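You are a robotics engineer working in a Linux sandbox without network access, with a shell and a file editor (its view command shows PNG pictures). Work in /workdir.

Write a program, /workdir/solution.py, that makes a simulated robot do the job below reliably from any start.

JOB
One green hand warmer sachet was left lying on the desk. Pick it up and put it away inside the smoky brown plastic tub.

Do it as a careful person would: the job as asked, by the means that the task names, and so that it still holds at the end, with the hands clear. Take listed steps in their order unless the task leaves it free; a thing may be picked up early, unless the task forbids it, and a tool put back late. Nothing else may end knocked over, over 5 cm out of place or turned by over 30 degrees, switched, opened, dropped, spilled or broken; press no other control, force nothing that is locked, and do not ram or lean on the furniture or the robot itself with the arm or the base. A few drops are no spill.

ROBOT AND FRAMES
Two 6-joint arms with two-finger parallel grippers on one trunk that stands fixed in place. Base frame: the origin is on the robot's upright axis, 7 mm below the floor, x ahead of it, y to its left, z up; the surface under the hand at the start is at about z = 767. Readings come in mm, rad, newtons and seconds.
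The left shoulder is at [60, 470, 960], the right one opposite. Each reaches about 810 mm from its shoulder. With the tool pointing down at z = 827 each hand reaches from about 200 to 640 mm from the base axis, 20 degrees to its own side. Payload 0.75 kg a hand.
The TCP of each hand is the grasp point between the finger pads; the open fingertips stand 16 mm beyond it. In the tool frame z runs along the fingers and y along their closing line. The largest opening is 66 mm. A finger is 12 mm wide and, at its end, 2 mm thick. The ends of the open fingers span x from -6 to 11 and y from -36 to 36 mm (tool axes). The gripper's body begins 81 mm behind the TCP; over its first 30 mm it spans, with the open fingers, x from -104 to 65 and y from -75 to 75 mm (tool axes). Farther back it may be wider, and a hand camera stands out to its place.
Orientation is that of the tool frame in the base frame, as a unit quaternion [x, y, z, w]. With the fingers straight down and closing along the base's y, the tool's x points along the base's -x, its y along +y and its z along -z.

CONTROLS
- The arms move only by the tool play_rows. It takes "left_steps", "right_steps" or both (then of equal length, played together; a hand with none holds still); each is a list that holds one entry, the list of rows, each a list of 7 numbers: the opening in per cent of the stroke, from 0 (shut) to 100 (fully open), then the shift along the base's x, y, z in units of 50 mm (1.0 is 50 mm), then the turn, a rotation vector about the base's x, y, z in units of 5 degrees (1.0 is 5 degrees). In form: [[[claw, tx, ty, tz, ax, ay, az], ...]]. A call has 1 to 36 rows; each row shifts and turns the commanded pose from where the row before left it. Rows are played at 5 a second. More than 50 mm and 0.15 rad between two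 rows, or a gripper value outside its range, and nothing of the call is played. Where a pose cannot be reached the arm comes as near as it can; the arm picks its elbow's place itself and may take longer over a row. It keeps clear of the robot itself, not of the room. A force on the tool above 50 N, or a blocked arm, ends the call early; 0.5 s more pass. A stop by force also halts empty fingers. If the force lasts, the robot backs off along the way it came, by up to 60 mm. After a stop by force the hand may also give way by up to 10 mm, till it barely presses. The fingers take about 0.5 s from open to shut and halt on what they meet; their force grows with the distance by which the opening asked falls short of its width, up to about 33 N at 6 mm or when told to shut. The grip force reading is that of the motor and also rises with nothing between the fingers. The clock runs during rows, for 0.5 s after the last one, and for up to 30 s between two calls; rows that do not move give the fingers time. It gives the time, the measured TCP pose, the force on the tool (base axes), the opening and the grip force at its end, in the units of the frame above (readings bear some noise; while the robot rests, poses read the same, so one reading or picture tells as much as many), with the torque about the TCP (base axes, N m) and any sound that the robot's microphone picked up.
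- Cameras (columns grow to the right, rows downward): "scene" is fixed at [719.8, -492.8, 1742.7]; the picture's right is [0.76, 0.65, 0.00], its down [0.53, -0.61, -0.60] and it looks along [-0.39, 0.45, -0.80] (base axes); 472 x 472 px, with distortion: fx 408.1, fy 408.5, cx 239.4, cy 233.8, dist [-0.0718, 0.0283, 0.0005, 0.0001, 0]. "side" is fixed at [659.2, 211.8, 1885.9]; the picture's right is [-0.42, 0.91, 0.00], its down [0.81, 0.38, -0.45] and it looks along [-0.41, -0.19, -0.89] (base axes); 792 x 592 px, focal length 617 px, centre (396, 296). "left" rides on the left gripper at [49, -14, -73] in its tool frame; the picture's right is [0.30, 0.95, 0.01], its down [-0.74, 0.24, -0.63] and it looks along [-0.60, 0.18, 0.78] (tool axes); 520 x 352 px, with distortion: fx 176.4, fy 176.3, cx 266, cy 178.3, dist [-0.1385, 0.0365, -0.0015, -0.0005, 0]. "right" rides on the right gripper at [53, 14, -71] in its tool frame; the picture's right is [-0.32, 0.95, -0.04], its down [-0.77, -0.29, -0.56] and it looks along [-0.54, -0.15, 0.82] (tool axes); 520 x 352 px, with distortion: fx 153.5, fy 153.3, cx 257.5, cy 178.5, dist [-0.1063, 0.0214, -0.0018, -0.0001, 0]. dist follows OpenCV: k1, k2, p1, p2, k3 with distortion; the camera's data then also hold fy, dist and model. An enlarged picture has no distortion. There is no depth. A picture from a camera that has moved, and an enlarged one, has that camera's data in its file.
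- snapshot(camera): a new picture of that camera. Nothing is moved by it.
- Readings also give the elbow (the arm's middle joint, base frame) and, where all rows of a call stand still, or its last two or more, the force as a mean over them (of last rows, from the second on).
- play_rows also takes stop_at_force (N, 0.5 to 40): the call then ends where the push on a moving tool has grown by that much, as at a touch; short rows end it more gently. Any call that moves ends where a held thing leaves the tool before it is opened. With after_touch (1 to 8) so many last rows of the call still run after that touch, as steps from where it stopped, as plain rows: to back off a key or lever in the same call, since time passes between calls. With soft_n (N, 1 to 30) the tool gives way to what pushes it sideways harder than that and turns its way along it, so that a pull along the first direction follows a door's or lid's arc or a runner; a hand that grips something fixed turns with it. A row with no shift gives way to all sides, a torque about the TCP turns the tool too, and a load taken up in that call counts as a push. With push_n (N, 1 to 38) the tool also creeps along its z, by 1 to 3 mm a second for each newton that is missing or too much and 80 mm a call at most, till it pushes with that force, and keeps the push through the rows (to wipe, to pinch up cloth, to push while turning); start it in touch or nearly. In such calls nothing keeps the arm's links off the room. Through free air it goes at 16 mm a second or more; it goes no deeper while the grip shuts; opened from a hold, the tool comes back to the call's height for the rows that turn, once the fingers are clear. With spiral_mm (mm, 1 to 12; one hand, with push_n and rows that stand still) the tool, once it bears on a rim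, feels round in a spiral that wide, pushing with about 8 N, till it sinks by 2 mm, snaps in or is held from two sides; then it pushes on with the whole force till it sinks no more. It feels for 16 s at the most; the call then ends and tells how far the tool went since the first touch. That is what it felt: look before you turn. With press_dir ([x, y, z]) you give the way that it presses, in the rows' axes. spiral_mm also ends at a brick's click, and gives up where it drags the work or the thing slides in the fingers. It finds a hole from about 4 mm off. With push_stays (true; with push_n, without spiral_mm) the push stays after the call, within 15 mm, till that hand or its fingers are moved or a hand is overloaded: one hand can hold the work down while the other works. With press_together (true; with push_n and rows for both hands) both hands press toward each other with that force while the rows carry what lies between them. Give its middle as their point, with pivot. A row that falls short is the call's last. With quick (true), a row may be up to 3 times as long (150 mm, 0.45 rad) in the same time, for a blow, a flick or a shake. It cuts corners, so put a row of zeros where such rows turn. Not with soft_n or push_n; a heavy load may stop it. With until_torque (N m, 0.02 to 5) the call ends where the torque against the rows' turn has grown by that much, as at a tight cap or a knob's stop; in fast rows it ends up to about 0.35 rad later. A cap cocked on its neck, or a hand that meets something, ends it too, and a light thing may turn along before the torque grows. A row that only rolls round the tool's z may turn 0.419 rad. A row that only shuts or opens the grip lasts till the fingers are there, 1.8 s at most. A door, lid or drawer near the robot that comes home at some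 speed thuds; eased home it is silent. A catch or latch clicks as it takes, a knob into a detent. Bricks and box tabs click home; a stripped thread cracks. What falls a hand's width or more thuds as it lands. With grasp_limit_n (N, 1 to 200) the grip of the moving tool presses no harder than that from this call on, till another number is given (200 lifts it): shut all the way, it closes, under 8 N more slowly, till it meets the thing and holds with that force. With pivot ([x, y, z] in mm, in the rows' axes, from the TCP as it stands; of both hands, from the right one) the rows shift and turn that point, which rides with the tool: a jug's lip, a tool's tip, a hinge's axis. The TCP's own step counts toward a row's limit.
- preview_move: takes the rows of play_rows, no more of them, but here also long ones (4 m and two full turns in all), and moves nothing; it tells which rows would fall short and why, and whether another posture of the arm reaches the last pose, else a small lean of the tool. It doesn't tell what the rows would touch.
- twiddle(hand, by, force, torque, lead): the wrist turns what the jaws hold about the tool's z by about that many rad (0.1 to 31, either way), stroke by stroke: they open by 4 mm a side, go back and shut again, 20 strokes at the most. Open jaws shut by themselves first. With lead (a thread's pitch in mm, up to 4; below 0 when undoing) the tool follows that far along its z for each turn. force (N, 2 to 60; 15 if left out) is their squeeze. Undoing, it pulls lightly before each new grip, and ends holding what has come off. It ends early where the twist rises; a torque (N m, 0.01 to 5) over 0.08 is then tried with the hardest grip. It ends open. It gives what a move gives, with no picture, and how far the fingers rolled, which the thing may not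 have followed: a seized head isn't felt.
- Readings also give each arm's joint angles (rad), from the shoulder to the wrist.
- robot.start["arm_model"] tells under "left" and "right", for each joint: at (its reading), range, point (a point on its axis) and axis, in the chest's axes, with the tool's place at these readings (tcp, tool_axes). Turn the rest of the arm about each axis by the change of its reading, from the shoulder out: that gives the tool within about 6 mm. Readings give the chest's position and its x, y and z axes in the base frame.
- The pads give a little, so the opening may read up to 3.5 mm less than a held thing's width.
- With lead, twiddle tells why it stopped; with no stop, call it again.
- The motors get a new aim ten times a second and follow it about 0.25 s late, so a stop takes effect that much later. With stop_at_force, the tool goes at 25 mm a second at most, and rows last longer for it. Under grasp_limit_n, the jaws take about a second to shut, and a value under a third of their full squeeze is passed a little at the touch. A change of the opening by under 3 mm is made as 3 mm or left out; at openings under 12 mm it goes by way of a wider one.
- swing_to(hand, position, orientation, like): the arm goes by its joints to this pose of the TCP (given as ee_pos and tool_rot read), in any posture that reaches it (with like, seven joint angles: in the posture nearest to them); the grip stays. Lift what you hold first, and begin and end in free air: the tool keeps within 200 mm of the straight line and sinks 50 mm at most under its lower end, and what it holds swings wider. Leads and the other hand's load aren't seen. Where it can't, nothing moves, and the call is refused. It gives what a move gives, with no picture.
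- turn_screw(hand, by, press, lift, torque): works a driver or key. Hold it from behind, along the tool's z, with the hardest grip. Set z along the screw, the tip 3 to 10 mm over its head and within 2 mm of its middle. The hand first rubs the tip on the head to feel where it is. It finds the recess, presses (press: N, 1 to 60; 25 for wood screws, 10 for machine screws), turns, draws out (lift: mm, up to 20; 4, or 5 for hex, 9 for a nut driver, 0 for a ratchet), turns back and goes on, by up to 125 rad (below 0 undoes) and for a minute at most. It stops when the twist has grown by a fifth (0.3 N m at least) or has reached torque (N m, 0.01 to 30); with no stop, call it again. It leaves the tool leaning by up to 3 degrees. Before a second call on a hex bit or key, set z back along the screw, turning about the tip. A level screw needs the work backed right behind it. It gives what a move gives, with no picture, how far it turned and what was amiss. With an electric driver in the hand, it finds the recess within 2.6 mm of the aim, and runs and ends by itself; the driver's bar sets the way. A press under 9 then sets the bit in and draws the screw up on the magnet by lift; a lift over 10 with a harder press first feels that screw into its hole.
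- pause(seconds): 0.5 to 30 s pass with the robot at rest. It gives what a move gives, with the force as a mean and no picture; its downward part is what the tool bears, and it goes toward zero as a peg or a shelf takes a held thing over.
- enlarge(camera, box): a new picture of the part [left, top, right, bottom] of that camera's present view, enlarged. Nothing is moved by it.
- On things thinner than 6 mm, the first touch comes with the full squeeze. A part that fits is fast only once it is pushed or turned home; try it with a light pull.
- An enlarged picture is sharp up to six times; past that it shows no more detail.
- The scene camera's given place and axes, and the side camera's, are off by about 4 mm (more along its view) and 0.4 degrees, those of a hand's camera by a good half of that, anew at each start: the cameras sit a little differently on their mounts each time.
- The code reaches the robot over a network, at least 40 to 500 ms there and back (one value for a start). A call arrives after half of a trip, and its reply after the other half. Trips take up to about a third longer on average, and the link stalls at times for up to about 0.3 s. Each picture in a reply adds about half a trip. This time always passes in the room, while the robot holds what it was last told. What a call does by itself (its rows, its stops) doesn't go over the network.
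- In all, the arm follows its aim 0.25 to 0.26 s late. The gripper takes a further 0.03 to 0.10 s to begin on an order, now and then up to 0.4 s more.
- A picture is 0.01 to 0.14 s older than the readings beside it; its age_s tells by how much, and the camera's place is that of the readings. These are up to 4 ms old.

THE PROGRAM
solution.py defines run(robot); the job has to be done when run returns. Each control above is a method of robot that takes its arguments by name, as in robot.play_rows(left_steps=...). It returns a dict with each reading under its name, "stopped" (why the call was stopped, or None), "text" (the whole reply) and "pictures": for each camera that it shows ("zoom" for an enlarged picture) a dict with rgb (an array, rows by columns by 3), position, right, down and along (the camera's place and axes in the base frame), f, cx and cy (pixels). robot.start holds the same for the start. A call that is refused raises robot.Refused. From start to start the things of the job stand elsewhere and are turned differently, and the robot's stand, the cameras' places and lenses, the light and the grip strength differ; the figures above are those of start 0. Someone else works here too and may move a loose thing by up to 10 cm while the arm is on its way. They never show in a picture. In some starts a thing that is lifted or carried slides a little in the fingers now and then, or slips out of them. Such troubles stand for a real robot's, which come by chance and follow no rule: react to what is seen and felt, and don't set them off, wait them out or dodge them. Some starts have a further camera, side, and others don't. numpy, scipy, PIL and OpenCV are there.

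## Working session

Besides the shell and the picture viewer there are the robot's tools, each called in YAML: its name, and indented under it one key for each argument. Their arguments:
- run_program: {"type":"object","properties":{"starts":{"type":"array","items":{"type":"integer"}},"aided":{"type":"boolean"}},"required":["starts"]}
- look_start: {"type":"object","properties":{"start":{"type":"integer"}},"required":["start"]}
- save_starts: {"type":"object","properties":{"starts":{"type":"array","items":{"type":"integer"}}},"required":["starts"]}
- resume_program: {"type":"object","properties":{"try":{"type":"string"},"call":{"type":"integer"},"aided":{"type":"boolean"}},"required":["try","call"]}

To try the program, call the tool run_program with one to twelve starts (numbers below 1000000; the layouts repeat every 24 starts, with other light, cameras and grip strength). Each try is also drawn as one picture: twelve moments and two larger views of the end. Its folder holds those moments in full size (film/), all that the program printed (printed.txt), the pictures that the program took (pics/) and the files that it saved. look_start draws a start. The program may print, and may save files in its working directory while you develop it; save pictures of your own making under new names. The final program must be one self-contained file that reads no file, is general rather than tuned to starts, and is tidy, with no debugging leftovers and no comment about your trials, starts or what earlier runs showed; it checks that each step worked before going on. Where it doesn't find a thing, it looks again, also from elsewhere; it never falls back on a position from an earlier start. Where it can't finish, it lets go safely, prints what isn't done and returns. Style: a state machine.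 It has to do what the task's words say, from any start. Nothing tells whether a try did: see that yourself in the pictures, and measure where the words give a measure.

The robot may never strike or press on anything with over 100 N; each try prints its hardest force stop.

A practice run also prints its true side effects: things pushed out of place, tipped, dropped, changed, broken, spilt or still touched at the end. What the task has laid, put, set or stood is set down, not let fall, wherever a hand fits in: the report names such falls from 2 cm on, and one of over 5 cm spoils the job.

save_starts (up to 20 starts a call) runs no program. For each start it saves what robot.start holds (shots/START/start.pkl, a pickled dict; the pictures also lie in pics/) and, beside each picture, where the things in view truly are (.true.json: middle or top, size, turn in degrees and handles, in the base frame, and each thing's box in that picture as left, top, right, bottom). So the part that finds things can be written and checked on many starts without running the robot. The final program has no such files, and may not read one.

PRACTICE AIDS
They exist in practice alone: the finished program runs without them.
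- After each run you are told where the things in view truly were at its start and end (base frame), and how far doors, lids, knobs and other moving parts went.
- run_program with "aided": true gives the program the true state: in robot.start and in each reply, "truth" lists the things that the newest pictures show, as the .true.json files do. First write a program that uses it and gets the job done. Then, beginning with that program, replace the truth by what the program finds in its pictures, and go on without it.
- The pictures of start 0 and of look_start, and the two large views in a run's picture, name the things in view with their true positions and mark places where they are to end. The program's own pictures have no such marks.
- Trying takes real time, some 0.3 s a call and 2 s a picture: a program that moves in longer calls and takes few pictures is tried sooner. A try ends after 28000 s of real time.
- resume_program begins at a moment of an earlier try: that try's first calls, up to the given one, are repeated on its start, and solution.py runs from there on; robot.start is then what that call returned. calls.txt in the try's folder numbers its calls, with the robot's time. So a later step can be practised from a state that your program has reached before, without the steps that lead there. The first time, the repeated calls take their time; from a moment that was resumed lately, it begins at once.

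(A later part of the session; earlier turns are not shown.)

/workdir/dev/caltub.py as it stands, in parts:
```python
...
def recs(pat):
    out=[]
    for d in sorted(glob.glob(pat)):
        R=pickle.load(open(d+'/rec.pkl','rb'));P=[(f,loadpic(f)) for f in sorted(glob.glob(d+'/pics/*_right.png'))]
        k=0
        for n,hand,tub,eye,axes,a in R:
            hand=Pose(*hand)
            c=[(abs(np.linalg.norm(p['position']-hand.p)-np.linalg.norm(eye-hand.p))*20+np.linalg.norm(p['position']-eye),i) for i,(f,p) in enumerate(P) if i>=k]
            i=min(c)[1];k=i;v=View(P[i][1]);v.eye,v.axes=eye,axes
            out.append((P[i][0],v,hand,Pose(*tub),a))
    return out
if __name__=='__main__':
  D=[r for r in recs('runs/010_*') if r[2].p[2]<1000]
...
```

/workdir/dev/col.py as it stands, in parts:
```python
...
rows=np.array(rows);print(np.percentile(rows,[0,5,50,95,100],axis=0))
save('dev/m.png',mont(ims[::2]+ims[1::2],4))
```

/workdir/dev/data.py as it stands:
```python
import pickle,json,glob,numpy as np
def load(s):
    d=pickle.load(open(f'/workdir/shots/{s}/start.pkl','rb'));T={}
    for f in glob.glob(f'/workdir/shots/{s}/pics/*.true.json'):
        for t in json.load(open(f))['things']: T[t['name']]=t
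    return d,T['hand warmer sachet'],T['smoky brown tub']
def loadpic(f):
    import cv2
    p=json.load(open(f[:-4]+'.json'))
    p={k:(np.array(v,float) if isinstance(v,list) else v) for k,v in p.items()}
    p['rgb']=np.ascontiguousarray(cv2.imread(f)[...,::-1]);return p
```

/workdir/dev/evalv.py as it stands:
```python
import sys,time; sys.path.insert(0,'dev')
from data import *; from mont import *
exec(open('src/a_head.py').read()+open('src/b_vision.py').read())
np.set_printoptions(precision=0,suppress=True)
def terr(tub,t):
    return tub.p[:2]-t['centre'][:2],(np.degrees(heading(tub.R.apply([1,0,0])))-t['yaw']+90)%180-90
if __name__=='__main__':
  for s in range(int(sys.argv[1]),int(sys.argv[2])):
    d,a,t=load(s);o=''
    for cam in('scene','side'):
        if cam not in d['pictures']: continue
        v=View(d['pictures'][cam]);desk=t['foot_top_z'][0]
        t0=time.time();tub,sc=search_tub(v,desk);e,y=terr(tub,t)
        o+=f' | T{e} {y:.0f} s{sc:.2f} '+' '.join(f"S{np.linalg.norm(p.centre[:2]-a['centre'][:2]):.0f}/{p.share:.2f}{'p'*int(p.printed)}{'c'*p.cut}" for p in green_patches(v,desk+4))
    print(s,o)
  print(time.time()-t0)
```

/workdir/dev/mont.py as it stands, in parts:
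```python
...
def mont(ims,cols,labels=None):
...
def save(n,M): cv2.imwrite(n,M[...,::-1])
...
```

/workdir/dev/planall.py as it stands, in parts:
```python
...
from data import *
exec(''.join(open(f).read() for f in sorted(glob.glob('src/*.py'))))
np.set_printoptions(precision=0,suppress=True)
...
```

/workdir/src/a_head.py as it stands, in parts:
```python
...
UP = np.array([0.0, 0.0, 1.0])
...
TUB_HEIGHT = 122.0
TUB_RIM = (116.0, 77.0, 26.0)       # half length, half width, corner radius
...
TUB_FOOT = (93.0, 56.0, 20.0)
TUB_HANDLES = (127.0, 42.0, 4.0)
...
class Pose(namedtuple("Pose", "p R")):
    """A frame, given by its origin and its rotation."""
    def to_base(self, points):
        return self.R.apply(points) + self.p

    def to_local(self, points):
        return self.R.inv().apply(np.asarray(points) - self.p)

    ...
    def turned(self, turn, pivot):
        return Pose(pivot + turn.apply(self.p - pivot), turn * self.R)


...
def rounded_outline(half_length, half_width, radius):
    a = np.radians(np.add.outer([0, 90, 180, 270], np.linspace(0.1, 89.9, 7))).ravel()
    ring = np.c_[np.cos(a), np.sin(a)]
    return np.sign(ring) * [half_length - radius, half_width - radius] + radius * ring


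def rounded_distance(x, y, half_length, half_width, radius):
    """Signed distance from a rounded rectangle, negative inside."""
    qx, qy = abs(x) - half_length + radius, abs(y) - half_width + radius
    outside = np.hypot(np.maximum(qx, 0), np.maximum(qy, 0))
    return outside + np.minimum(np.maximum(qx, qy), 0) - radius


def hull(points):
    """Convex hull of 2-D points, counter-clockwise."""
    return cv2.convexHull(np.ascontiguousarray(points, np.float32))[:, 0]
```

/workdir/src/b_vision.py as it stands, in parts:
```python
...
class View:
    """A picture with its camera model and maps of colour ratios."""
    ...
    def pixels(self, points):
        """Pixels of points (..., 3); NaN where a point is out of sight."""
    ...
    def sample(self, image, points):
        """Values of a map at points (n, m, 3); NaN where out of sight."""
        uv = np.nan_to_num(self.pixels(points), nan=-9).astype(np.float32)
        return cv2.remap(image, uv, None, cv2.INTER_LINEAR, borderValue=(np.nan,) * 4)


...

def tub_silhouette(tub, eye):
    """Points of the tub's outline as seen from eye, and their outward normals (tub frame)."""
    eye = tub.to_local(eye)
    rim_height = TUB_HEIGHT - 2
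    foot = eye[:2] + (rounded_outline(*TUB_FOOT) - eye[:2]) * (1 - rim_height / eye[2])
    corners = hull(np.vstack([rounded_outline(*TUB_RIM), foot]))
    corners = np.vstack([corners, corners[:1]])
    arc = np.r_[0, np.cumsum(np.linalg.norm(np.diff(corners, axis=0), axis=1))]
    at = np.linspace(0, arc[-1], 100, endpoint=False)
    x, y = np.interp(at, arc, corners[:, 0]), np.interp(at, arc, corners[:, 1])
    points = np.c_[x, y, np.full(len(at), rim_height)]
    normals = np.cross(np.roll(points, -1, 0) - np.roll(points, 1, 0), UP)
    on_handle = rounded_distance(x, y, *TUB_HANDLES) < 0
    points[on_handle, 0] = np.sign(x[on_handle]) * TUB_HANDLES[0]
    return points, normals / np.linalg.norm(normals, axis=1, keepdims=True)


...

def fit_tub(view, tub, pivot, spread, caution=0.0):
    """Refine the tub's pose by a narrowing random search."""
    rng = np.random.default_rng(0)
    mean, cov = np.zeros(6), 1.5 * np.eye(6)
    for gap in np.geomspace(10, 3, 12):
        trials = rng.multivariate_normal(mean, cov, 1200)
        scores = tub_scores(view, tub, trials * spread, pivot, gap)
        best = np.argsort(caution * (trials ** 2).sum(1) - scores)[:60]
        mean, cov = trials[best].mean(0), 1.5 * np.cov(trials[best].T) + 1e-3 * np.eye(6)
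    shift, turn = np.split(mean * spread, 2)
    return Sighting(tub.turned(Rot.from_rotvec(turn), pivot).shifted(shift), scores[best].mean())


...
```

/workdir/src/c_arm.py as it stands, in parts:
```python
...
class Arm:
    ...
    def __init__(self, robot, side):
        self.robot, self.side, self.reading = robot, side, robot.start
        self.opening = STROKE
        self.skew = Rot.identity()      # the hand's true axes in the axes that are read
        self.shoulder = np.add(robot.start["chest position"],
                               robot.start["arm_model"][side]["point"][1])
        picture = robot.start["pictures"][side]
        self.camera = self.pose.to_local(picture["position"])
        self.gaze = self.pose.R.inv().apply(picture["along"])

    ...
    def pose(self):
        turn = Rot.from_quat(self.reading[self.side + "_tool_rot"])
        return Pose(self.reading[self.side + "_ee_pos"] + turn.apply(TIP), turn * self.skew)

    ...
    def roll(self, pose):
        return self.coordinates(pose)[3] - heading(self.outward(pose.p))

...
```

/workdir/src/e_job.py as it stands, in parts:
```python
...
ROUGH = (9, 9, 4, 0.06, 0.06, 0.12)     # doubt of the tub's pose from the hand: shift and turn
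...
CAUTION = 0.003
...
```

run_program:
  starts: [98,99,100,101,102,104,105,106,107,108,110,116]
  aided: true

```text
start 98: the program ran to its end; ended at 73 s after 44 calls; force stops 0; side effects: none; picture: runs/014_start98/film.png
truly, at the start (base frame, mm): hand warmer sachet middle [637.0, -190.0, 758.0], turned -11.0 degrees; smoky brown tub middle [397.0, 112.0, 816.0], turned -138.0 degrees
truly, at the end (base frame, mm): hand warmer sachet middle [370.0, 89.0, 765.0]; smoky brown tub middle [397.0, 112.0, 816.0], turned -138.0 degrees
truly, parts that move: side unit top drawer slides from 0 (shut) to 360 (open) mm: 0 at the start, 0 to 0 on the way, 0 at the end; desk fan speed dial turns from 0 (shut) to 120 (open) degrees: 0 at the start, 0 to 0 on the way, 0 at the end; desk fan vanes turns from 0 (shut) to 180 (open) degrees: 0 at the start, 0 to 0 on the way, 0 at the end; side unit middle drawer slides from 0 (shut) to 360 (open) mm: 36 at the start, 36 to 36 on the way, 36 at the end
Done: the sachet lies in the tub.
sur cho R app ali tou pin lif car aim ent low 44 rel ver

start 99: the program ran to its end; ended at 78 s after 44 calls; force stops 0; side effects: hand warmer sachet was let fall 2 cm into its place; picture: runs/014_start99/film.png
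truly, at the start (base frame, mm): hand warmer sachet middle [489.0, -124.0, 761.0], turned 141.0 degrees; smoky brown tub middle [353.0, 34.0, 819.0], turned 139.0 degrees
truly, at the end (base frame, mm): hand warmer sachet middle [352.0, 9.0, 767.0]; smoky brown tub middle [350.0, 29.0, 819.0], turned 139.0 degrees
truly, parts that move: side unit top drawer slides from 0 (shut) to 360 (open) mm: 0 at the start, 0 to 0 on the way, 0 at the end; desk fan speed dial turns from 0 (shut) to 120 (open) degrees: 0 at the start, 0 to 0 on the way, 0 at the end
Done: the sachet lies in the tub.
sur cho R app ali tou pin lif car aim ent low 35 rel ver

start 100: the program ran to its end; ended at 75 s after 45 calls; force stops 0; side effects: none; picture: runs/014_start100/film.png
truly, at the start (base frame, mm): hand warmer sachet middle [603.0, -202.0, 760.0], turned 97.0 degrees; smoky brown tub middle [432.0, -48.0, 818.0], turned -36.0 degrees
truly, at the end (base frame, mm): hand warmer sachet middle [431.0, -44.0, 767.0]; smoky brown tub middle [432.0, -48.0, 818.0], turned -36.0 degrees
truly, parts that move: side unit top drawer slides from 0 (shut) to 360 (open) mm: 0 at the start, 0 to 0 on the way, 0 at the end; desk fan speed dial turns from 0 (shut) to 120 (open) degrees: 0 at the start, 0 to 0 on the way, 0 at the end; desk fan vanes turns from 0 (shut) to 180 (open) degrees: 0 at the start, 0 to 0 on the way, 0 at the end
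Done: the sachet lies in the tub.
sur cho R app ali tou pin lif car aim ent low 28 rel ver

start 101: the program ran to its end; ended at 75 s after 44 calls; force stops 0; side effects: none; picture: runs/014_start101/film.png
truly, at the start (base frame, mm): hand warmer sachet middle [615.0, -165.0, 772.0], turned -166.0 degrees; smoky brown tub middle [418.0, -29.0, 830.0], turned -134.0 degrees
truly, at the end (base frame, mm): hand warmer sachet middle [431.0, -23.0, 779.0]; smoky brown tub middle [418.0, -29.0, 830.0], turned -134.0 degrees
truly, parts that move: side unit top drawer slides from 0 (shut) to 360 (open) mm: 0 at the start, 0 to 0 on the way, 0 at the end; desk fan speed dial turns from 0 (shut) to 120 (open) degrees: 0 at the start, 0 to 0 on the way, 0 at the end; desk fan vanes turns from 0 (shut) to 180 (open) degrees: 0 at the start, 0 to 0 on the way, 0 at the end; side unit middle drawer slides from 0 (shut) to 360 (open) mm: 0 at the start, 0 to 0 on the way, 0 at the end
Done: the sachet lies in the tub.
sur cho R app ali tou pin lif car aim ent low 33 rel ver

start 102: the program ran to its end; ended at 99 s after 63 calls; force stops 0; side effects: none; picture: runs/014_start102/film.png
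truly, at the start (base frame, mm): hand warmer sachet middle [580.0, -242.0, 771.0], turned 160.0 degrees; smoky brown tub middle [467.0, -32.0, 828.0], turned 36.0 degrees
truly, at the end (base frame, mm): hand warmer sachet middle [500.0, -20.0, 779.0]; smoky brown tub middle [467.0, -32.0, 828.0], turned 36.0 degrees
truly, parts that move: side unit top drawer slides from 0 (shut) to 360 (open) mm: 0 at the start, 0 to 0 on the way, 0 at the end; desk fan speed dial turns from 0 (shut) to 120 (open) degrees: 0 at the start, 0 to 0 on the way, 0 at the end; desk fan vanes turns from 0 (shut) to 180 (open) degrees: 0 at the start, 0 to 0 on the way, 0 at the end; side unit middle drawer slides from 0 (shut) to 360 (open) mm: 0 at the start, 0 to 0 on the way, 0 at the end; desk lamp switch slides from 0 (shut) to 2 (open) mm: -0 at the start, -0 to -0 on the way, -0 at the end
Done: the sachet lies in the tub.
sur cho R app ali tou pin lif ! bac sur cho R app ali tou pin lif car aim ent low 33 rel ver

start 104: the program ran to its end; ended at 73 s after 49 calls; force stops 0; side effects: none; picture: runs/014_start104/film.png
truly, at the start (base frame, mm): hand warmer sachet middle [569.0, -98.0, 757.0], turned 134.0 degrees; smoky brown tub middle [445.0, 32.0, 815.0], turned 29.0 degrees
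truly, at the end (base frame, mm): hand warmer sachet middle [458.0, 42.0, 766.0]; smoky brown tub middle [445.0, 32.0, 815.0], turned 29.0 degrees
truly, parts that move: side unit top drawer slides from 0 (shut) to 360 (open) mm: 0 at the start, 0 to 0 on the way, 0 at the end; side unit middle drawer slides from 0 (shut) to 360 (open) mm: 0 at the start, 0 to 0 on the way, 0 at the end; desk fan speed dial turns from 0 (shut) to 120 (open) degrees: 0 at the start, 0 to 0 on the way, 0 at the end; desk lamp switch slides from 0 (shut) to 2 (open) mm: -0 at the start, -0 to -0 on the way, -0 at the end
Done: the sachet lies in the tub.
sur cho R app ali tou pin lif car aim ent low 27 rel ver

start 105: the program ran to its end; ended at 90 s after 49 calls; force stops 0; side effects: none; picture: runs/014_start105/film.png
truly, at the start (base frame, mm): hand warmer sachet middle [579.0, -36.0, 761.0], turned -98.0 degrees; smoky brown tub middle [401.0, 149.0, 819.0], turned -141.0 degrees
truly, at the end (base frame, mm): hand warmer sachet middle [418.0, 176.0, 770.0]; smoky brown tub middle [401.0, 149.0, 819.0], turned -141.0 degrees
truly, parts that move: side unit top drawer slides from 0 (shut) to 360 (open) mm: 44 at the start, 44 to 44 on the way, 44 at the end; side unit middle drawer slides from 0 (shut) to 360 (open) mm: 29.8 at the start, 29.8 to 29.8 on the way, 29.8 at the end; desk fan speed dial turns from 0 (shut) to 120 (open) degrees: 0 at the start, 0 to 0 on the way, 0 at the end; desk fan vanes turns from 0 (shut) to 180 (open) degrees: 0 at the start, 0 to 0 on the way, 0 at the end; desk lamp switch slides from 0 (shut) to 2 (open) mm: -0 at the start, -0 to -0 on the way, -0 at the end
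Done: the sachet lies in the tub.
sur cho L app ali tou pin lif car aim ent low 32 rel ver

start 106: the program ran to its end; ended at 100 s after 77 calls; force stops 0; side effects: none; picture: runs/014_start106/film.png
truly, at the start (base frame, mm): hand warmer sachet middle [520.0, -122.0, 758.0], turned -169.0 degrees; smoky brown tub middle [446.0, 72.0, 816.0], turned -139.0 degrees
truly, at the end (base frame, mm): hand warmer sachet middle [436.0, 45.0, 766.0]; smoky brown tub middle [431.0, 43.0, 816.0], turned -122.0 degrees
truly, parts that move: side unit top drawer slides from 0 (shut) to 360 (open) mm: 0 at the start, 0 to 0 on the way, 0 at the end; side unit middle drawer slides from 0 (shut) to 360 (open) mm: 0 at the start, 0 to 0 on the way, 0 at the end; desk fan speed dial turns from 0 (shut) to 120 (open) degrees: 0 at the start, 0 to 0 on the way, 0 at the end; desk fan vanes turns from 0 (shut) to 180 (open) degrees: 0 at the start, 0 to 0 on the way, 0 at the end; desk lamp switch slides from 0 (shut) to 2 (open) mm: -0 at the start, -0 to -0 on the way, -0 at the end
Done: the sachet lies in the tub.
sur cho R app ali app ali tou pin lif car aim ent low ! 14 bac car aim ent low 31 rel ver

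start 107: the program ran to its end; ended at 70 s after 45 calls; force stops 0; side effects: none; picture: runs/014_start107/film.png
truly, at the start (base frame, mm): hand warmer sachet middle [496.0, -67.0, 767.0], turned -53.0 degrees; smoky brown tub middle [415.0, 89.0, 825.0], turned 32.0 degrees
truly, at the end (base frame, mm): hand warmer sachet middle [473.0, 99.0, 805.0]; smoky brown tub middle [428.0, 91.0, 825.0], turned 32.0 degrees
truly, parts that move: side unit top drawer slides from 0 (shut) to 360 (open) mm: 0 at the start, 0 to 0 on the way, 0 at the end; side unit middle drawer slides from 0 (shut) to 360 (open) mm: 0 at the start, 0 to 0 on the way, 0 at the end; desk lamp switch slides from 0 (shut) to 2 (open) mm: -0 at the start, -0 to -0 on the way, -0 at the end
Done: the sachet lies in the tub.
sur cho R app ali tou pin lif car aim ent low 29 rel ver

start 108: the program ran to its end; ended at 71 s after 42 calls; force stops 0; side effects: none; picture: runs/014_start108/film.png
truly, at the start (base frame, mm): hand warmer sachet middle [400.0, -529.0, 759.0], turned 139.0 degrees; smoky brown tub middle [336.0, -221.0, 817.0], turned 23.0 degrees; lid middle [688.0, -363.0, 966.0], turned -87.0 degrees; mug middle [532.0, -391.0, 803.0], turned -159.0 degrees; water bottle middle [688.0, -363.0, 862.0], turned -87.0 degrees
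truly, at the end (base frame, mm): hand warmer sachet middle [348.0, -215.0, 766.0]; smoky brown tub middle [336.0, -221.0, 817.0], turned 23.0 degrees; mug middle [532.0, -391.0, 803.0], turned -159.0 degrees
truly, parts that move: side unit top drawer slides from 0 (shut) to 360 (open) mm: 43.3 at the start, 43.3 to 43.3 on the way, 43.3 at the end; desk fan speed dial turns from 0 (shut) to 120 (open) degrees: 0 at the start, 0 to 0 on the way, 0 at the end; desk fan vanes turns from 0 (shut) to 180 (open) degrees: 0 at the start, 0 to 0 on the way, 0 at the end; desk lamp switch slides from 0 (shut) to 2 (open) mm: -0 at the start, -0 to -0 on the way, -0 at the end
Done: the sachet lies in the tub.
sur cho R app ali tou pin lif car aim ent low 36 rel ver

start 110: the program ran to its end; ended at 77 s after 46 calls; force stops 0; side effects: none; picture: runs/014_start110/film.png
truly, at the start (base frame, mm): hand warmer sachet middle [610.0, -140.0, 767.0], turned -171.0 degrees; smoky brown tub middle [517.0, 51.0, 825.0], turned -141.0 degrees
truly, at the end (base frame, mm): hand warmer sachet middle [505.0, 40.0, 775.0]; smoky brown tub middle [517.0, 51.0, 825.0], turned -141.0 degrees
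truly, parts that move: side unit top drawer slides from 0 (shut) to 360 (open) mm: 0 at the start, 0 to 0 on the way, 0 at the end; side unit middle drawer slides from 0 (shut) to 360 (open) mm: 0 at the start, 0 to 0 on the way, 0 at the end; desk fan speed dial turns from 0 (shut) to 120 (open) degrees: 0 at the start, 0 to 0 on the way, 0 at the end
Done: the sachet lies in the tub.
sur cho R app ali tou pin lif car aim ent low 59 rel ver

start 116: the program ran to its end; ended at 139 s after 123 calls; force stops 0; side effects: none; picture: runs/014_start116/film.png
truly, at the start (base frame, mm): hand warmer sachet middle [524.0, -55.0, 769.0], turned -59.0 degrees; smoky brown tub middle [397.0, 122.0, 826.0], turned -135.0 degrees
truly, at the end (base frame, mm): hand warmer sachet middle [391.0, 98.0, 776.0]; smoky brown tub middle [399.0, 109.0, 826.0], turned -134.0 degrees
truly, parts that move: side unit top drawer slides from 0 (shut) to 360 (open) mm: 0 at the start, 0 to 0 on the way, 0 at the end; side unit middle drawer slides from 0 (shut) to 360 (open) mm: 32.2 at the start, 32.2 to 32.2 on the way, 32.2 at the end; desk fan speed dial turns from 0 (shut) to 120 (open) degrees: 0 at the start, 0 to 0 on the way, 0 at the end
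Done: the sachet lies in the tub.
sur cho L app ali app ali app ali app ali app ali app ali app ali tou ali tou pin lif car aim ent low 32 rel ver
```

```bash
cd /workdir && f(){ sed 's/stopped.*S \[/STOP S [/' | grep -v "moved False" | dev/sq 140; }; for s in 106 107; do echo "== $s"; sed -n '/^AIM/,/^\(RELEASE\|BACK_OFF\)/p' runs/014_start$s/log.txt | head -20| f; done; echo == 116; sed -n '/^APPROACH/,$p' runs/014_start116/log.txt | f | head -26; echo == 102;  sed -n '/^TOUCH/,/^BACK/p' runs/014_start102/log.txt | head -13 | f
```

```text
== 106
AIM
 SIGHT 36 True 0.46 [-0.1 4. -0.8] yaw -1.7 skew [-1.8 -1.6 0. ] abs [444.7 72.1 754. ]
 39 r 51.4 [-2.8 -1. -71.6] -> [464.1 71.8 933.6] F [-20.5 -26.1 -3.6] w 1.8 15 S [461 81 910] T [446 72 816]
 40 r 52.8 [0.6 2. -33.5] -> [463.7 73 900.2] F [-10.2 -12.7 1.5] w 1.6 15 S [460 82 876] T [446 72 816]
 place [24. -6. 33.] [-48.4 22.1 -13.3 0. ] desk 755 tubz 754
ENTER
 SIGHT 41 True 0.27 [10. -9.6 -3.1] yaw -0.2 skew [-0.9 -0.2 0. ] abs [454.6 62.5 750.9]
 44 r 55.8 [11.2 -8.2 -51.1] -> [474.2 65.4 848.3] F [-10.8 -13.2 2] w 1.8 15.3 S [467 75 825] T [446 72 816]
 place [24. -6. 33.] [-47.1 20.9 -14.4 0. ] desk 755 tubz 751
 tail [0.6 22.6 -13.4 25.6] lowest 54.1618231303936
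LOWER
 47 r 58.4 [1. -0.3 -50.5] -> [477.8 67.3 810.3] F [-19.9 -23.9 8] w 1 13 S [470 71 790] T [447 71 817]
 48 r 59.5 [-2.6 -2.2 -12.5] -> [479.6 66 808] F [-18 -23.5 14.1] w 1.4 14.3 S [472 70 788] T [448 71 817]
 49 r 60.5 [-4.4 -0.9 -10.2] -> [479.7 66.2 807.7] F [9 8 17.7] w 1.4 14.7 S [473 70 788] T [448 71 817]
 50 r 61.5 [-4.5 -1.1 -9.9] -> [471 63.4 783.2] F [6.4 7.6 10.9] w 1.6 14.7 S [465 62 772] T [451 56 820]
 FAIL the hand did not get down into the tub
 AT [19.4 -4.7 18.3] over desk 14
== 107
AIM
 SIGHT 25 True 0.52 [5.9 3.2 -7.2] yaw 0.4 skew [0.9 -1.1 -0. ] abs [418.1 99.6 754. ]
 28 r 42 [16.9 8.4 -74.7] -> [439.5 98.4 906.3] F [-16.5 -25.6 -1.9] w 1.8 9.1 S [460 102 876] T [415 89 825]
 place [30. -6. 33.] [-56.4 21.8 -18.8 0. ] desk 761 tubz 754
ENTER
 SIGHT 29 True 0.43 [2. -0.6 3.9] yaw 0.1 skew [1.6 -1. -0. ] abs [420.1 99. 757.9]
 32 r 45.1 [1. 0.7 -50.2] -> [441.5 99.9 855.2] F [-18 -26.3 0] w 1.8 7.4 S [460 105 823] T [415 89 825]
 place [24. -6. 33.] [-57.4 21.5 -17.7 0. ] desk 761 tubz 758
 tail [2.2 58.2 27.2 -5.8] lowest 21.800500061507478
LOWER
 35 r 47.6 [-0.8 -0.4 -50.1] -> [442.2 99 815.1] F [3.8 4.9 5.8] w 1.5 6.5 S [458 101 790] T [415 89 825]
 36 r 48.6 [-1.5 0.5 -10. ] -> [438.9 98.8 804.3] F [-15.8 -25 5] w 1.2 6.5 S [456 100 784] T [415 89 825]
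 AT [22.1 -5.6 32.2] over desk 29
 tail [-18.9 16.1 8.1 -8.9] lowest 12.800500061507478
RELEASE
== 116
APPROACH
 4 l 14.3 [245.5 -125. -260.5] -> [513.4 -15.3 860.7] F [2.8 -4.3 5] w 60 0 S [524 -55 769] T [397 122 826]
 grasp [539.5 -44.3 764. ] [-48.4 -26.2 -23.2 0. ] [0.7 0.7 0. ] err [-21.6 23.6 82.1]
ALIGN
 sachet 5 [525.3 -52.1 764. ] share 1.04 stray 10 tips [18.1 2.6]
 8 l 17.2 [22. -18.3 -62.2] -> [534.4 -31.1 794.5] F [-4 5.6 5.2] w 60 0 S [524 -55 769] T [397 122 826]
 sachet 9 [527.2 -63.7 764. ] share 1.28 stray 37 tips [39.9 12.7]
 grasp [540.1 -39. 764. ] [-48.4 -26.2 -23.2 0. ] [0.7 0.7 0. ] err [-1.1 2.6 15.9]
APPROACH
 12 l 20.6 [-0.5 0.5 151.7] -> [533.8 -31.7 915.2] F [24.8 -26 0.9] w 60 0.1 S [524 -55 769] T [397 122 826]
 13 l 21.8 [0.1 1.1 31. ] -> [535.4 -32.7 945.7] F [19.6 -20.3 -0.5] w 60 0.1 S [524 -55 769] T [397 122 826]
 14 l 24.2 [-17.9 14.1 -89.6] -> [518.6 -17.3 889.9] F [3 -3.3 5.3] w 60 0 S [524 -55 769] T [397 122 826]
 15 l 25.4 [-1.1 -1.3 -33.8] -> [517.4 -17 853.6] F [-6.8 9.9 3.3] w 60 0 S [524 -55 769] T [397 122 826]
 grasp [545.4 -41.1 764. ] [-38.8 -21.9 -27.3 0. ] [0.6 0.8 0. ] err [-22.4 19.7 75.1]
ALIGN
 sachet 16 [528.3 -51.8 764. ] share 1.00 stray 3 tips [24.7 0.4]
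 19 l 28.1 [19.5 -12.7 -55.1] -> [533.5 -30 796.9] F [-7.6 7.5 4.8] w 60 0.1 S [524 -55 769] T [397 122 826]
 sachet 20 [531.8 -74.4 764. ] share 1.51 stray 74 tips [41.7 16.5]
 grasp [542.5 -34.1 764. ] [-38.8 -21.9 -27.3 0. ] [0.6 0.8 0. ] err [-3.5 -0.3 18.3]
APPROACH
 23 l 31.6 [-0.5 0.5 149.3] -> [535.3 -31.1 916.5] F [25.4 -27.5 -0.2] w 60 0.1 S [524 -55 769] T [397 122 826]
 24 l 32.8 [-2.3 1.6 29.7] -> [533.8 -31.3 947.3] F [24.1 -28.2 2] w 60 0 S [524 -55 769] T [397 122 826]
 25 l 35.2 [-10.1 7.8 -94.7] -> [522.7 -21.5 884.8] F [3.2 -3.2 6.5] w 60 0 S [524 -55 769] T [397 122 826]
 26 l 36.2 [1. -2. -32.2] -> [523.9 -19.7 847.5] F [-15.4 17.2 2.4] w 60 0 S [524 -55 769] T [397 122 826]
 grasp [552.4 -56.5 764. ] [-49.1 -30.2 -26.2 0. ] [0.8 0.7 0. ] err [-23. 30.6 69.6]
ALIGN
== 102
TOUCH
 12 r 20.2 [0. 0. 0.] -> [590.3 -219.2 791.3] F [6.8 3.1 4.6] w 60 0.1 S [580 -242 771] T [467 -32 828]
 13 r 21.9 [0. 0. 0.] -> [592.2 -217.9 785.7] F [17.5 7.1 12] w 59.6 0.1 S [581 -241 771] T [467 -32 828]
 14 r 23.5 [0. 0. 0.] -> [592.3 -217.7 785.7] F [11 4.9 11] w 60 0 S [581 -240 771] T [467 -32 828]
 sachet 15 [577.2 -236.7 769.7] share 1.01 stray 3 tips [38.9 6.1]
PINCH
 16 r 25.7 [0. 0. 0.] -> [594 -217.7 788.9] F [-21.6 -10.7 1.9] w 10.4 0 STOP S [588 -239 773] T [467 -32 828]
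 17 r 28.6 [0. 0. 0.] -> [601.3 -216.4 787.4] F [14.7 5.5 10.8] w 0 20.7 S [572 -226 772] T [467 -32 828]
LIFT
 FAIL the sachet did not stay in the fingers
BACK_OFF
TOUCH
 32 r 56.5 [0. 0. 0.] -> [560.4 -249.5 790.3] F [7.4 2.3 5.2] w 60 0 S [572 -239 772] T [467 -32 828]
```

```bash
cd /workdir && f(){ sed 's/stopped.*S \[/STOP S [/' | grep -v "moved False" | dev/sq 140; }; sed -n '/^RELEASE/,$p' runs/014_start107/log.txt | f | head -9; sed -n '/^AIM/,/^VERIFY/p' runs/014_start116/log.txt | f;  cat > dev/showfit.py <<'E'
import sys,time,re; sys.path.insert(0,'dev')
from data import *; from mont import *
exec(''.join(open(f).read() for f in sorted(glob.glob('src/*.py'))))
np.set_printoptions(precision=1,suppress=True)
def recs(pat):
    out=[]
    for d in sorted(glob.glob(pat)):
        R=pickle.load(open(d+'/rec.pkl','rb'));P=[(f,loadpic(f)) for f in sorted(glob.glob(d+'/pics/*_right.png')+glob.glob(d+'/pics/*_left.png'))]
        k=0
        for n,hand,tub,eye,axes,a in R:
            hand=Pose(*hand)
            c=[(abs(np.linalg.norm(p['position']-hand.p)-np.linalg.norm(eye-hand.p))*20+np.linalg.norm(p['position']-eye),i) for i,(f,p) in enumerate(P) if i>=k]
            i=min(c)[1];k=i;v=View(P[i][1]);v.eye,v.axes=eye,axes;v.rgb=P[i][1]['rgb']
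            out.append((P[i][0],v,hand,Pose(*tub),a[0]))
    return out
def ring(d,z):
    o=rounded_outline(*d);o=np.vstack([np.linspace(a,b,8) for a,b in zip(o,np.roll(o,-1,0))]);return np.c_[o,np.full(len(o),z)]
def draw(im,v,tub,col):
    for d,z in((TUB_RIM,120),(TUB_FOOT,0)):
        for u in v.pixels(tub.to_base(ring(d,z)))[::1]:
            if not np.isnan(u[0]): im[int(round(u[1])),int(round(u[0]))]=col
if __name__=='__main__':
    ims=[];L=[]
    for pat in sys.argv[1:]:
        for f,v,h,t,a in recs(pat)[:2]:
            r=fit_tub(v,t,h.p,a,CAUTION);im=np.clip(v.rgb*(125/np.median(v.rgb[:150])),0,255).astype(np.uint8);draw(im,v,t,(0,0,255));draw(im,v,r.pose,(255,0,0));ims.append(im);L.append(f.split('start')[1].replace('/pics/',':')[:7]+' %.2f'%r.score)
    save('dev/m.png',mont(ims,3,L))
E
python dev/showfit.py runs/014_start106 runs/014_start107 runs/014_start116
```

```text
RELEASE
 37 r 50.6 [0. 0. 0.] -> [438.3 100 804.1] F [10.3 16.3 0.4] w 12.5 0.1 S [462 106 790] T [428 91 825]
 38 r 56.6 [0. 0. 0.] -> [437.6 100.1 803.3] F [-2.9 -4.8 0.7] w 20.5 0 S [463 107 789] T [428 91 825]
 39 r 58 [0. 0. 0.] -> [437.4 100.2 803.3] F [-2.3 -2.7 0.1] w 28.5 0 S [462 106 798] T [428 91 825]
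 40 r 58.8 [0. 0. 0.] -> [437.9 98.7 798.9] F [13.1 20 -0.9] w 40.5 0.1 S [467 106 796] T [428 91 825]
 41 r 62 [-1.4 -2. 184.7] -> [439.9 100.2 950] F [7.9 10.7 -5.2] w 40.5 0.1 S [473 99 805] T [428 91 825]
 42 r 63.2 [-3.4 -3.6 33.7] -> [436.4 97.3 987.2] F [16.7 25.6 2.9] w 40.5 0.1 S [473 99 805] T [428 91 825]
VERIFY
 43 r 64.3 [2.6 -0.4 16.1] -> [438.7 98 1002.1] F [12.7 21.3 1.4] w 40.5 0.2 S [473 99 805] T [428 91 825]
AIM
 SIGHT 103 True 0.51 [-3. 3. -3.1] yaw -1.3 skew [-1.6 0.9 -0. ] abs [395.7 124. 763.5]
 106 l 118.8 [-1.4 0.7 -80. ] -> [402.5 121.7 929.9] F [3.6 -2.8 4.4] w 1.8 4.1 S [399 110 888] T [397 122 826]
 107 l 119.8 [-0.7 -3.9 -15.3] -> [400.4 120.6 914.2] F [-9.7 10.8 -0.8] w 1.8 4.3 S [398 109 872] T [397 122 826]
 place [0. -6. 33.] [-35.9 0. -0. 0. ] desk 767 tubz 763
ENTER
 SIGHT 108 True 0.31 [0.7 -2.2 2. ] yaw -1.3 skew [-0.7 -0.4 0. ] abs [396.4 121.8 765.5]
 111 l 122.7 [-1.6 -1.3 -50. ] -> [399.2 117.3 867.2] F [1.9 -1.3 6.1] w 2 4.5 S [396 108 825] T [397 122 826]
 place [0. -0. 33.] [-34.4 1.5 1.5 -0. ] desk 767 tubz 766
 tail [74.4 10.4 12.4 70.4] lowest 10.405710382459006
LOWER
 114 l 125.2 [-0.4 2. -52.9] -> [398.7 118 814.3] F [2.5 -3.3 4.9] w 2 4.6 S [389 96 786] T [399 109 826]
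 AT [-0.9 -0.9 33. ] over desk 32
 tail [23.5 8.5 14.5 24.5] lowest 7.405710382459006
RELEASE
 115 l 126.2 [0. 0. 0.] -> [398.5 118.5 813.3] F [1 -0.2 4.7] w 12 0 S [389 96 784] T [399 109 826]
 116 l 127.2 [0. 0. 0.] -> [398.5 118.5 813.2] F [-2.7 1.9 4.7] w 20 0 S [391 98 776] T [399 109 826]
 117 l 128.2 [0. 0. 0.] -> [398.5 118.5 813.2] F [-2.5 2.2 4.2] w 28 0.1 S [391 98 776] T [399 109 826]
 118 l 129.2 [0. 0. 0.] -> [398.5 118.5 813.1] F [-3.4 3.1 2.4] w 40 0 S [391 98 776] T [399 109 826]
 119 l 132.4 [0. 0. 179.3] -> [398.2 118.7 967.9] F [-0.3 -1 -8.4] w 40 0.1 S [391 98 776] T [399 109 826]
 120 l 133.6 [0.3 -0.2 24.5] -> [399.2 117.2 993.4] F [-0.8 0.2 -7.2] w 40 0 S [391 98 776] T [399 109 826]
VERIFY
```

View /workdir/dev/m.png

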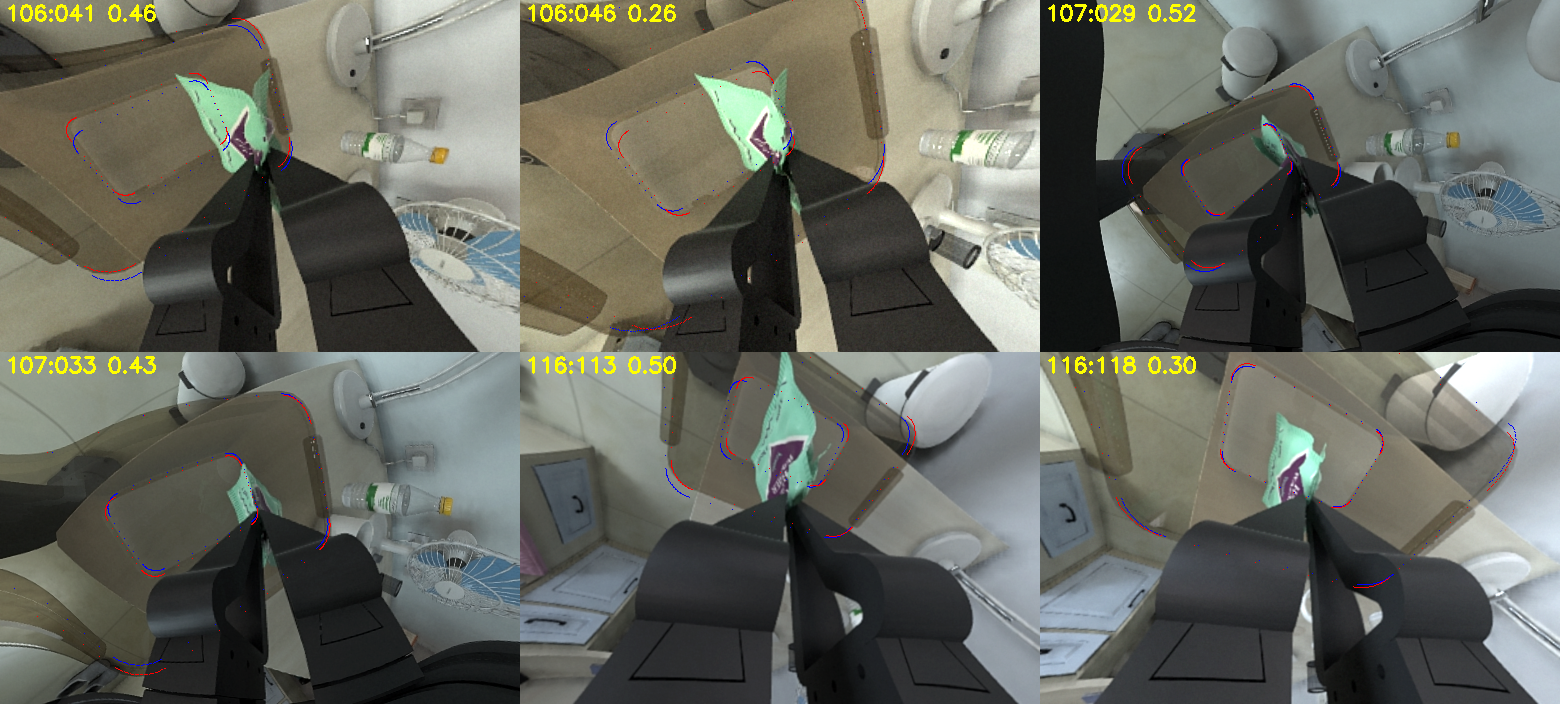

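```bash
cd /workdir && cat > dev/consist.py <<'E'
import sys; sys.path.insert(0,'dev')
import showfit as S
from showfit import *
def upright(r,h):
    e=Rot.from_rotvec(np.cross(r.pose.R.apply(UP),UP));t=r.pose.turned(e,h.p);return t,e*h.R
def ev(D,verbose=False):
    E=[];O=[]
    for (f,v,h,t,a),(f2,v2,h2,t2,a2) in zip(D,D[1:]):
        if not(a[0]>5 and a2[0]<5 and f.split('/')[1]==f2.split('/')[1]): continue
        r=S.fit_tub(v,t,h.p,ROUGH,.003);r2=S.fit_tub(v2,t2,h2.p,(6,6,4,.035,.035,.05),.002)
        (A,RA),(B,RB)=upright(r,h),upright(r2,h2)
        d=np.r_[B.p-A.p,np.degrees((B.R*A.R.inv()).as_rotvec()[2])];E.append(np.r_[d,r.score,r2.score])
        O.append(f"{f.split('start')[1].split('/')[0]}:{np.linalg.norm(d[:2]):.0f}({r.score:.2f},{r2.score:.2f})")
    E=np.array(E);print('rms',np.sqrt((E[:,:4]**2).mean(0)),'mean',E.mean(0).round(2).tolist(),'max',np.linalg.norm(E[:,:2],axis=1).max().round(1))
    if verbose: print(*O)
if __name__=='__main__':
    ev(recs('runs/01[024]_*'),True)
E
python dev/consist.py; python - <<'E'
s=open('src/b_vision.py').read()
a=s.index('def tub_silhouette');b=s.index('def fit_tub')
s=s[:a]+'''def spaced_along(corners, height, count):
    """Evenly spaced points on a level counter-clockwise loop, and their outward normals."""
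    corners = np.vstack([corners, corners[:1]])
    arc = np.r_[0, np.cumsum(np.linalg.norm(np.diff(corners, axis=0), axis=1))]
    at = np.linspace(0, arc[-1], count, endpoint=False)
    points = np.c_[np.interp(at, arc, corners[:, 0]), np.interp(at, arc, corners[:, 1]),
                   np.full(count, height)]
    normals = np.cross(np.roll(points, -1, 0) - np.roll(points, 1, 0), UP)
    return points, normals / np.linalg.norm(normals, axis=1, keepdims=True)


def wall_edges(tub, eye):
    """Where the tub's walls end as seen from eye, with normals away from them (tub frame).

    These are the tub's outline and the border of its paler floor.
    """
    eye, rim_height, foot = tub.to_local(eye), TUB_HEIGHT - 2, rounded_outline(*TUB_FOOT)
    foot_at_rim = eye[:2] + (foot - eye[:2]) * (1 - rim_height / eye[2])
    outline, outward = spaced_along(hull(np.vstack([rounded_outline(*TUB_RIM), foot_at_rim])),
                                    rim_height, 90)
    on_handle = rounded_distance(*outline.T[:2], *TUB_HANDLES) < 0
    outline[on_handle, 0] = np.sign(outline[on_handle, 0]) * TUB_HANDLES[0]
    floor, to_wall = spaced_along(foot, 2, 50)
    inside = ((floor - eye) * to_wall).sum(1) > 0
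    return np.vstack([outline, floor[inside]]), np.vstack([outward, -1.5 * to_wall[inside]])


def tub_scores(view, tub, changes, pivot, gap):
    """For each change of pose, how much of the walls' edges is browner and darker on the wall.

    A change is a shift and a rotation vector about the pivot.
    """
    points, normals = wall_edges(tub, view.eye)
    turns = Rot.from_rotvec(changes[:, 3:]).as_matrix().transpose(0, 2, 1)
    origins = pivot + changes[:, None, :3]
    maps = np.dstack([view.brown, view.light, view.green])
    wall, beside = (view.sample(maps, (tub.to_base(points + side * normals) - pivot) @ turns + origins)
                    for side in (-gap, gap))
    browner = np.clip((wall[..., 0] - beside[..., 0]) / 0.10, -0.5, 1)
    darker = np.clip((beside[..., 1] - wall[..., 1]) / 0.20, 0, 1)
    usable = ((beside[..., 1] > -0.9) & (wall[..., 1] > -1.2)
              & (np.maximum(wall[..., 2], beside[..., 2]) < 0.18))
    return np.where(usable, browner * (0.4 + 0.6 * darker), 0).mean(1)


'''+s[b:]
open('src/b_vision.py','w').write(s)
E
python - <<'E'
import sys; sys.path.insert(0,'dev')
from consist import *
D=recs('runs/01[024]_*');ev(D,True)
for foot in[(91,54,18),(95,57,18),(93,54,16),(95,55,18),(97,59,18)]:
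    S.TUB_FOOT=foot;print(foot,end=' ');ev(D)
E
sed -i "s/{'p'\*int(p.printed)}//" dev/evalv.py; python dev/evalv.py 0 40 | sed 's/ S[0-9][^|]*//g' | dev/sq | paste - - 
```

```text
0 | T[1. 1.] -1 s0.45| T[8. -2.] -0 s0.69	1 | T[1. 3.] 0 s0.60| T[3. 2.] -0 s0.80
2 | T[-2. 6.] -3 s0.38| T[-2. 0.] -1 s0.67	3 | T[4. 2.] 1 s0.42| T[-1. -7.] 1 s0.49
4 | T[4. 1.] 1 s0.52| T[6. -2.] 0 s0.57	5 | T[-13. 9.] 0 s0.66| T[0. 0.] -1 s0.44
6 | T[-1. -2.] -2 s0.47| T[-1. 2.] -0 s0.76	7 | T[-5. 7.] -2 s0.40| T[5. 4.] -2 s0.38
8 | T[-5. -3.] -2 s0.56| T[-1. -2.] -1 s0.46	9 | T[3. 7.] -2 s0.49| T[-2. 2.] 1 s0.45
10 | T[6. 2.] 1 s0.58| T[-3. 0.] 0 s0.80	11 | T[-2. -3.] -0 s0.61| T[-1. -2.] 0 s0.41
12 | T[-0. 1.] 2 s0.64| T[2. -2.] 1 s0.54	13 | T[5. -11.] -1 s0.51| T[2. 0.] 1 s0.54
14 | T[3. -1.] 0 s0.73| T[5. 7.] 0 s0.59	15 | T[5. -7.] 1 s0.60| T[4. -1.] 0 s0.64
16 | T[-13. 3.] 1 s0.53| T[1. -3.] -0 s0.70	17 | T[3. -3.] 1 s0.61| T[-1. -4.] 2 s0.48
18 | T[1. -3.] -1 s0.58| T[-2. 4.] -0 s0.66	19 | T[-2. 7.] 2 s0.64| T[2. 2.] -1 s0.75
20 | T[0. 7.] 1 s0.57| T[-0. 3.] 2 s0.58	21 | T[-3. -8.] -2 s0.41| T[-1. -5.] 0 s0.58
22 | T[5. -2.] -0 s0.41| T[-6. -5.] 0 s0.75	23 | T[-5. 3.] -2 s0.31| T[-0. 3.] -1 s0.64
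24 | T[-3. -2.] -1 s0.62| T[-2. 0.] 0 s0.73	25 | T[-5. 5.] 2 s0.54| T[-4. 7.] 0 s0.66
26 | T[-11. 10.] 0 s0.43| T[4. -5.] 0 s0.77	27 | T[7. 8.] -1 s0.40| T[-3. 2.] 1 s0.42
28 | T[-8. 4.] -2 s0.56| T[-1. -1.] 0 s0.60	29 | T[-7. 1.] 2 s0.51| T[-6. -3.] -0 s0.56
30 | T[-4. 5.] -2 s0.51| T[4. 2.] -0 s0.77	31 | T[1. 1.] 0 s0.49| T[2. 0.] 1 s0.59
32 | T[-1. 0.] 0 s0.58| T[-3. 0.] -1 s0.64	33 | T[-3. -4.] 2 s0.58| T[1. -1.] -0 s0.51
34 | T[2. 4.] 2 s0.66| T[2. 8.] -2 s0.51	35 | T[-1. 1.] 0 s0.59| T[4. -4.] 0 s0.71
36 | T[6. -4.] 0 s0.34| T[6. -4.] 1 s0.68	37 | T[7. 8.] 1 s0.52| T[9. 3.] 0 s0.63
38 | T[4. -2.] 2 s0.53| T[-2. 2.] 0 s0.79	39 | T[1. -1.] 0 s0.61| T[-0. -1.] 0 s0.50
3.0096521377563477	Traceback (most recent call last):
  File "/workdir/dev/consist.py", line 17, in <module>
    ev(recs('runs/01[024]_*'),True)
    ~~^^^^^^^^^^^^^^^^^^^^^^^^^^^^^
  File "/workdir/dev/consist.py", line 9, in ev
    if not(a[0]>5 and a2[0]<5 and f.split('/')[1]==f2.split('/')[1]): continue
           ~^^^
TypeError: 'int' object is not subscriptable
Traceback (most recent call last):
  File "<stdin>", line 3, in <module>
  File "/workdir/dev/consist.py", line 9, in ev
    if not(a[0]>5 and a2[0]<5 and f.split('/')[1]==f2.split('/')[1]): continue
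           ~^^^
TypeError: 'int' object is not subscriptable
```

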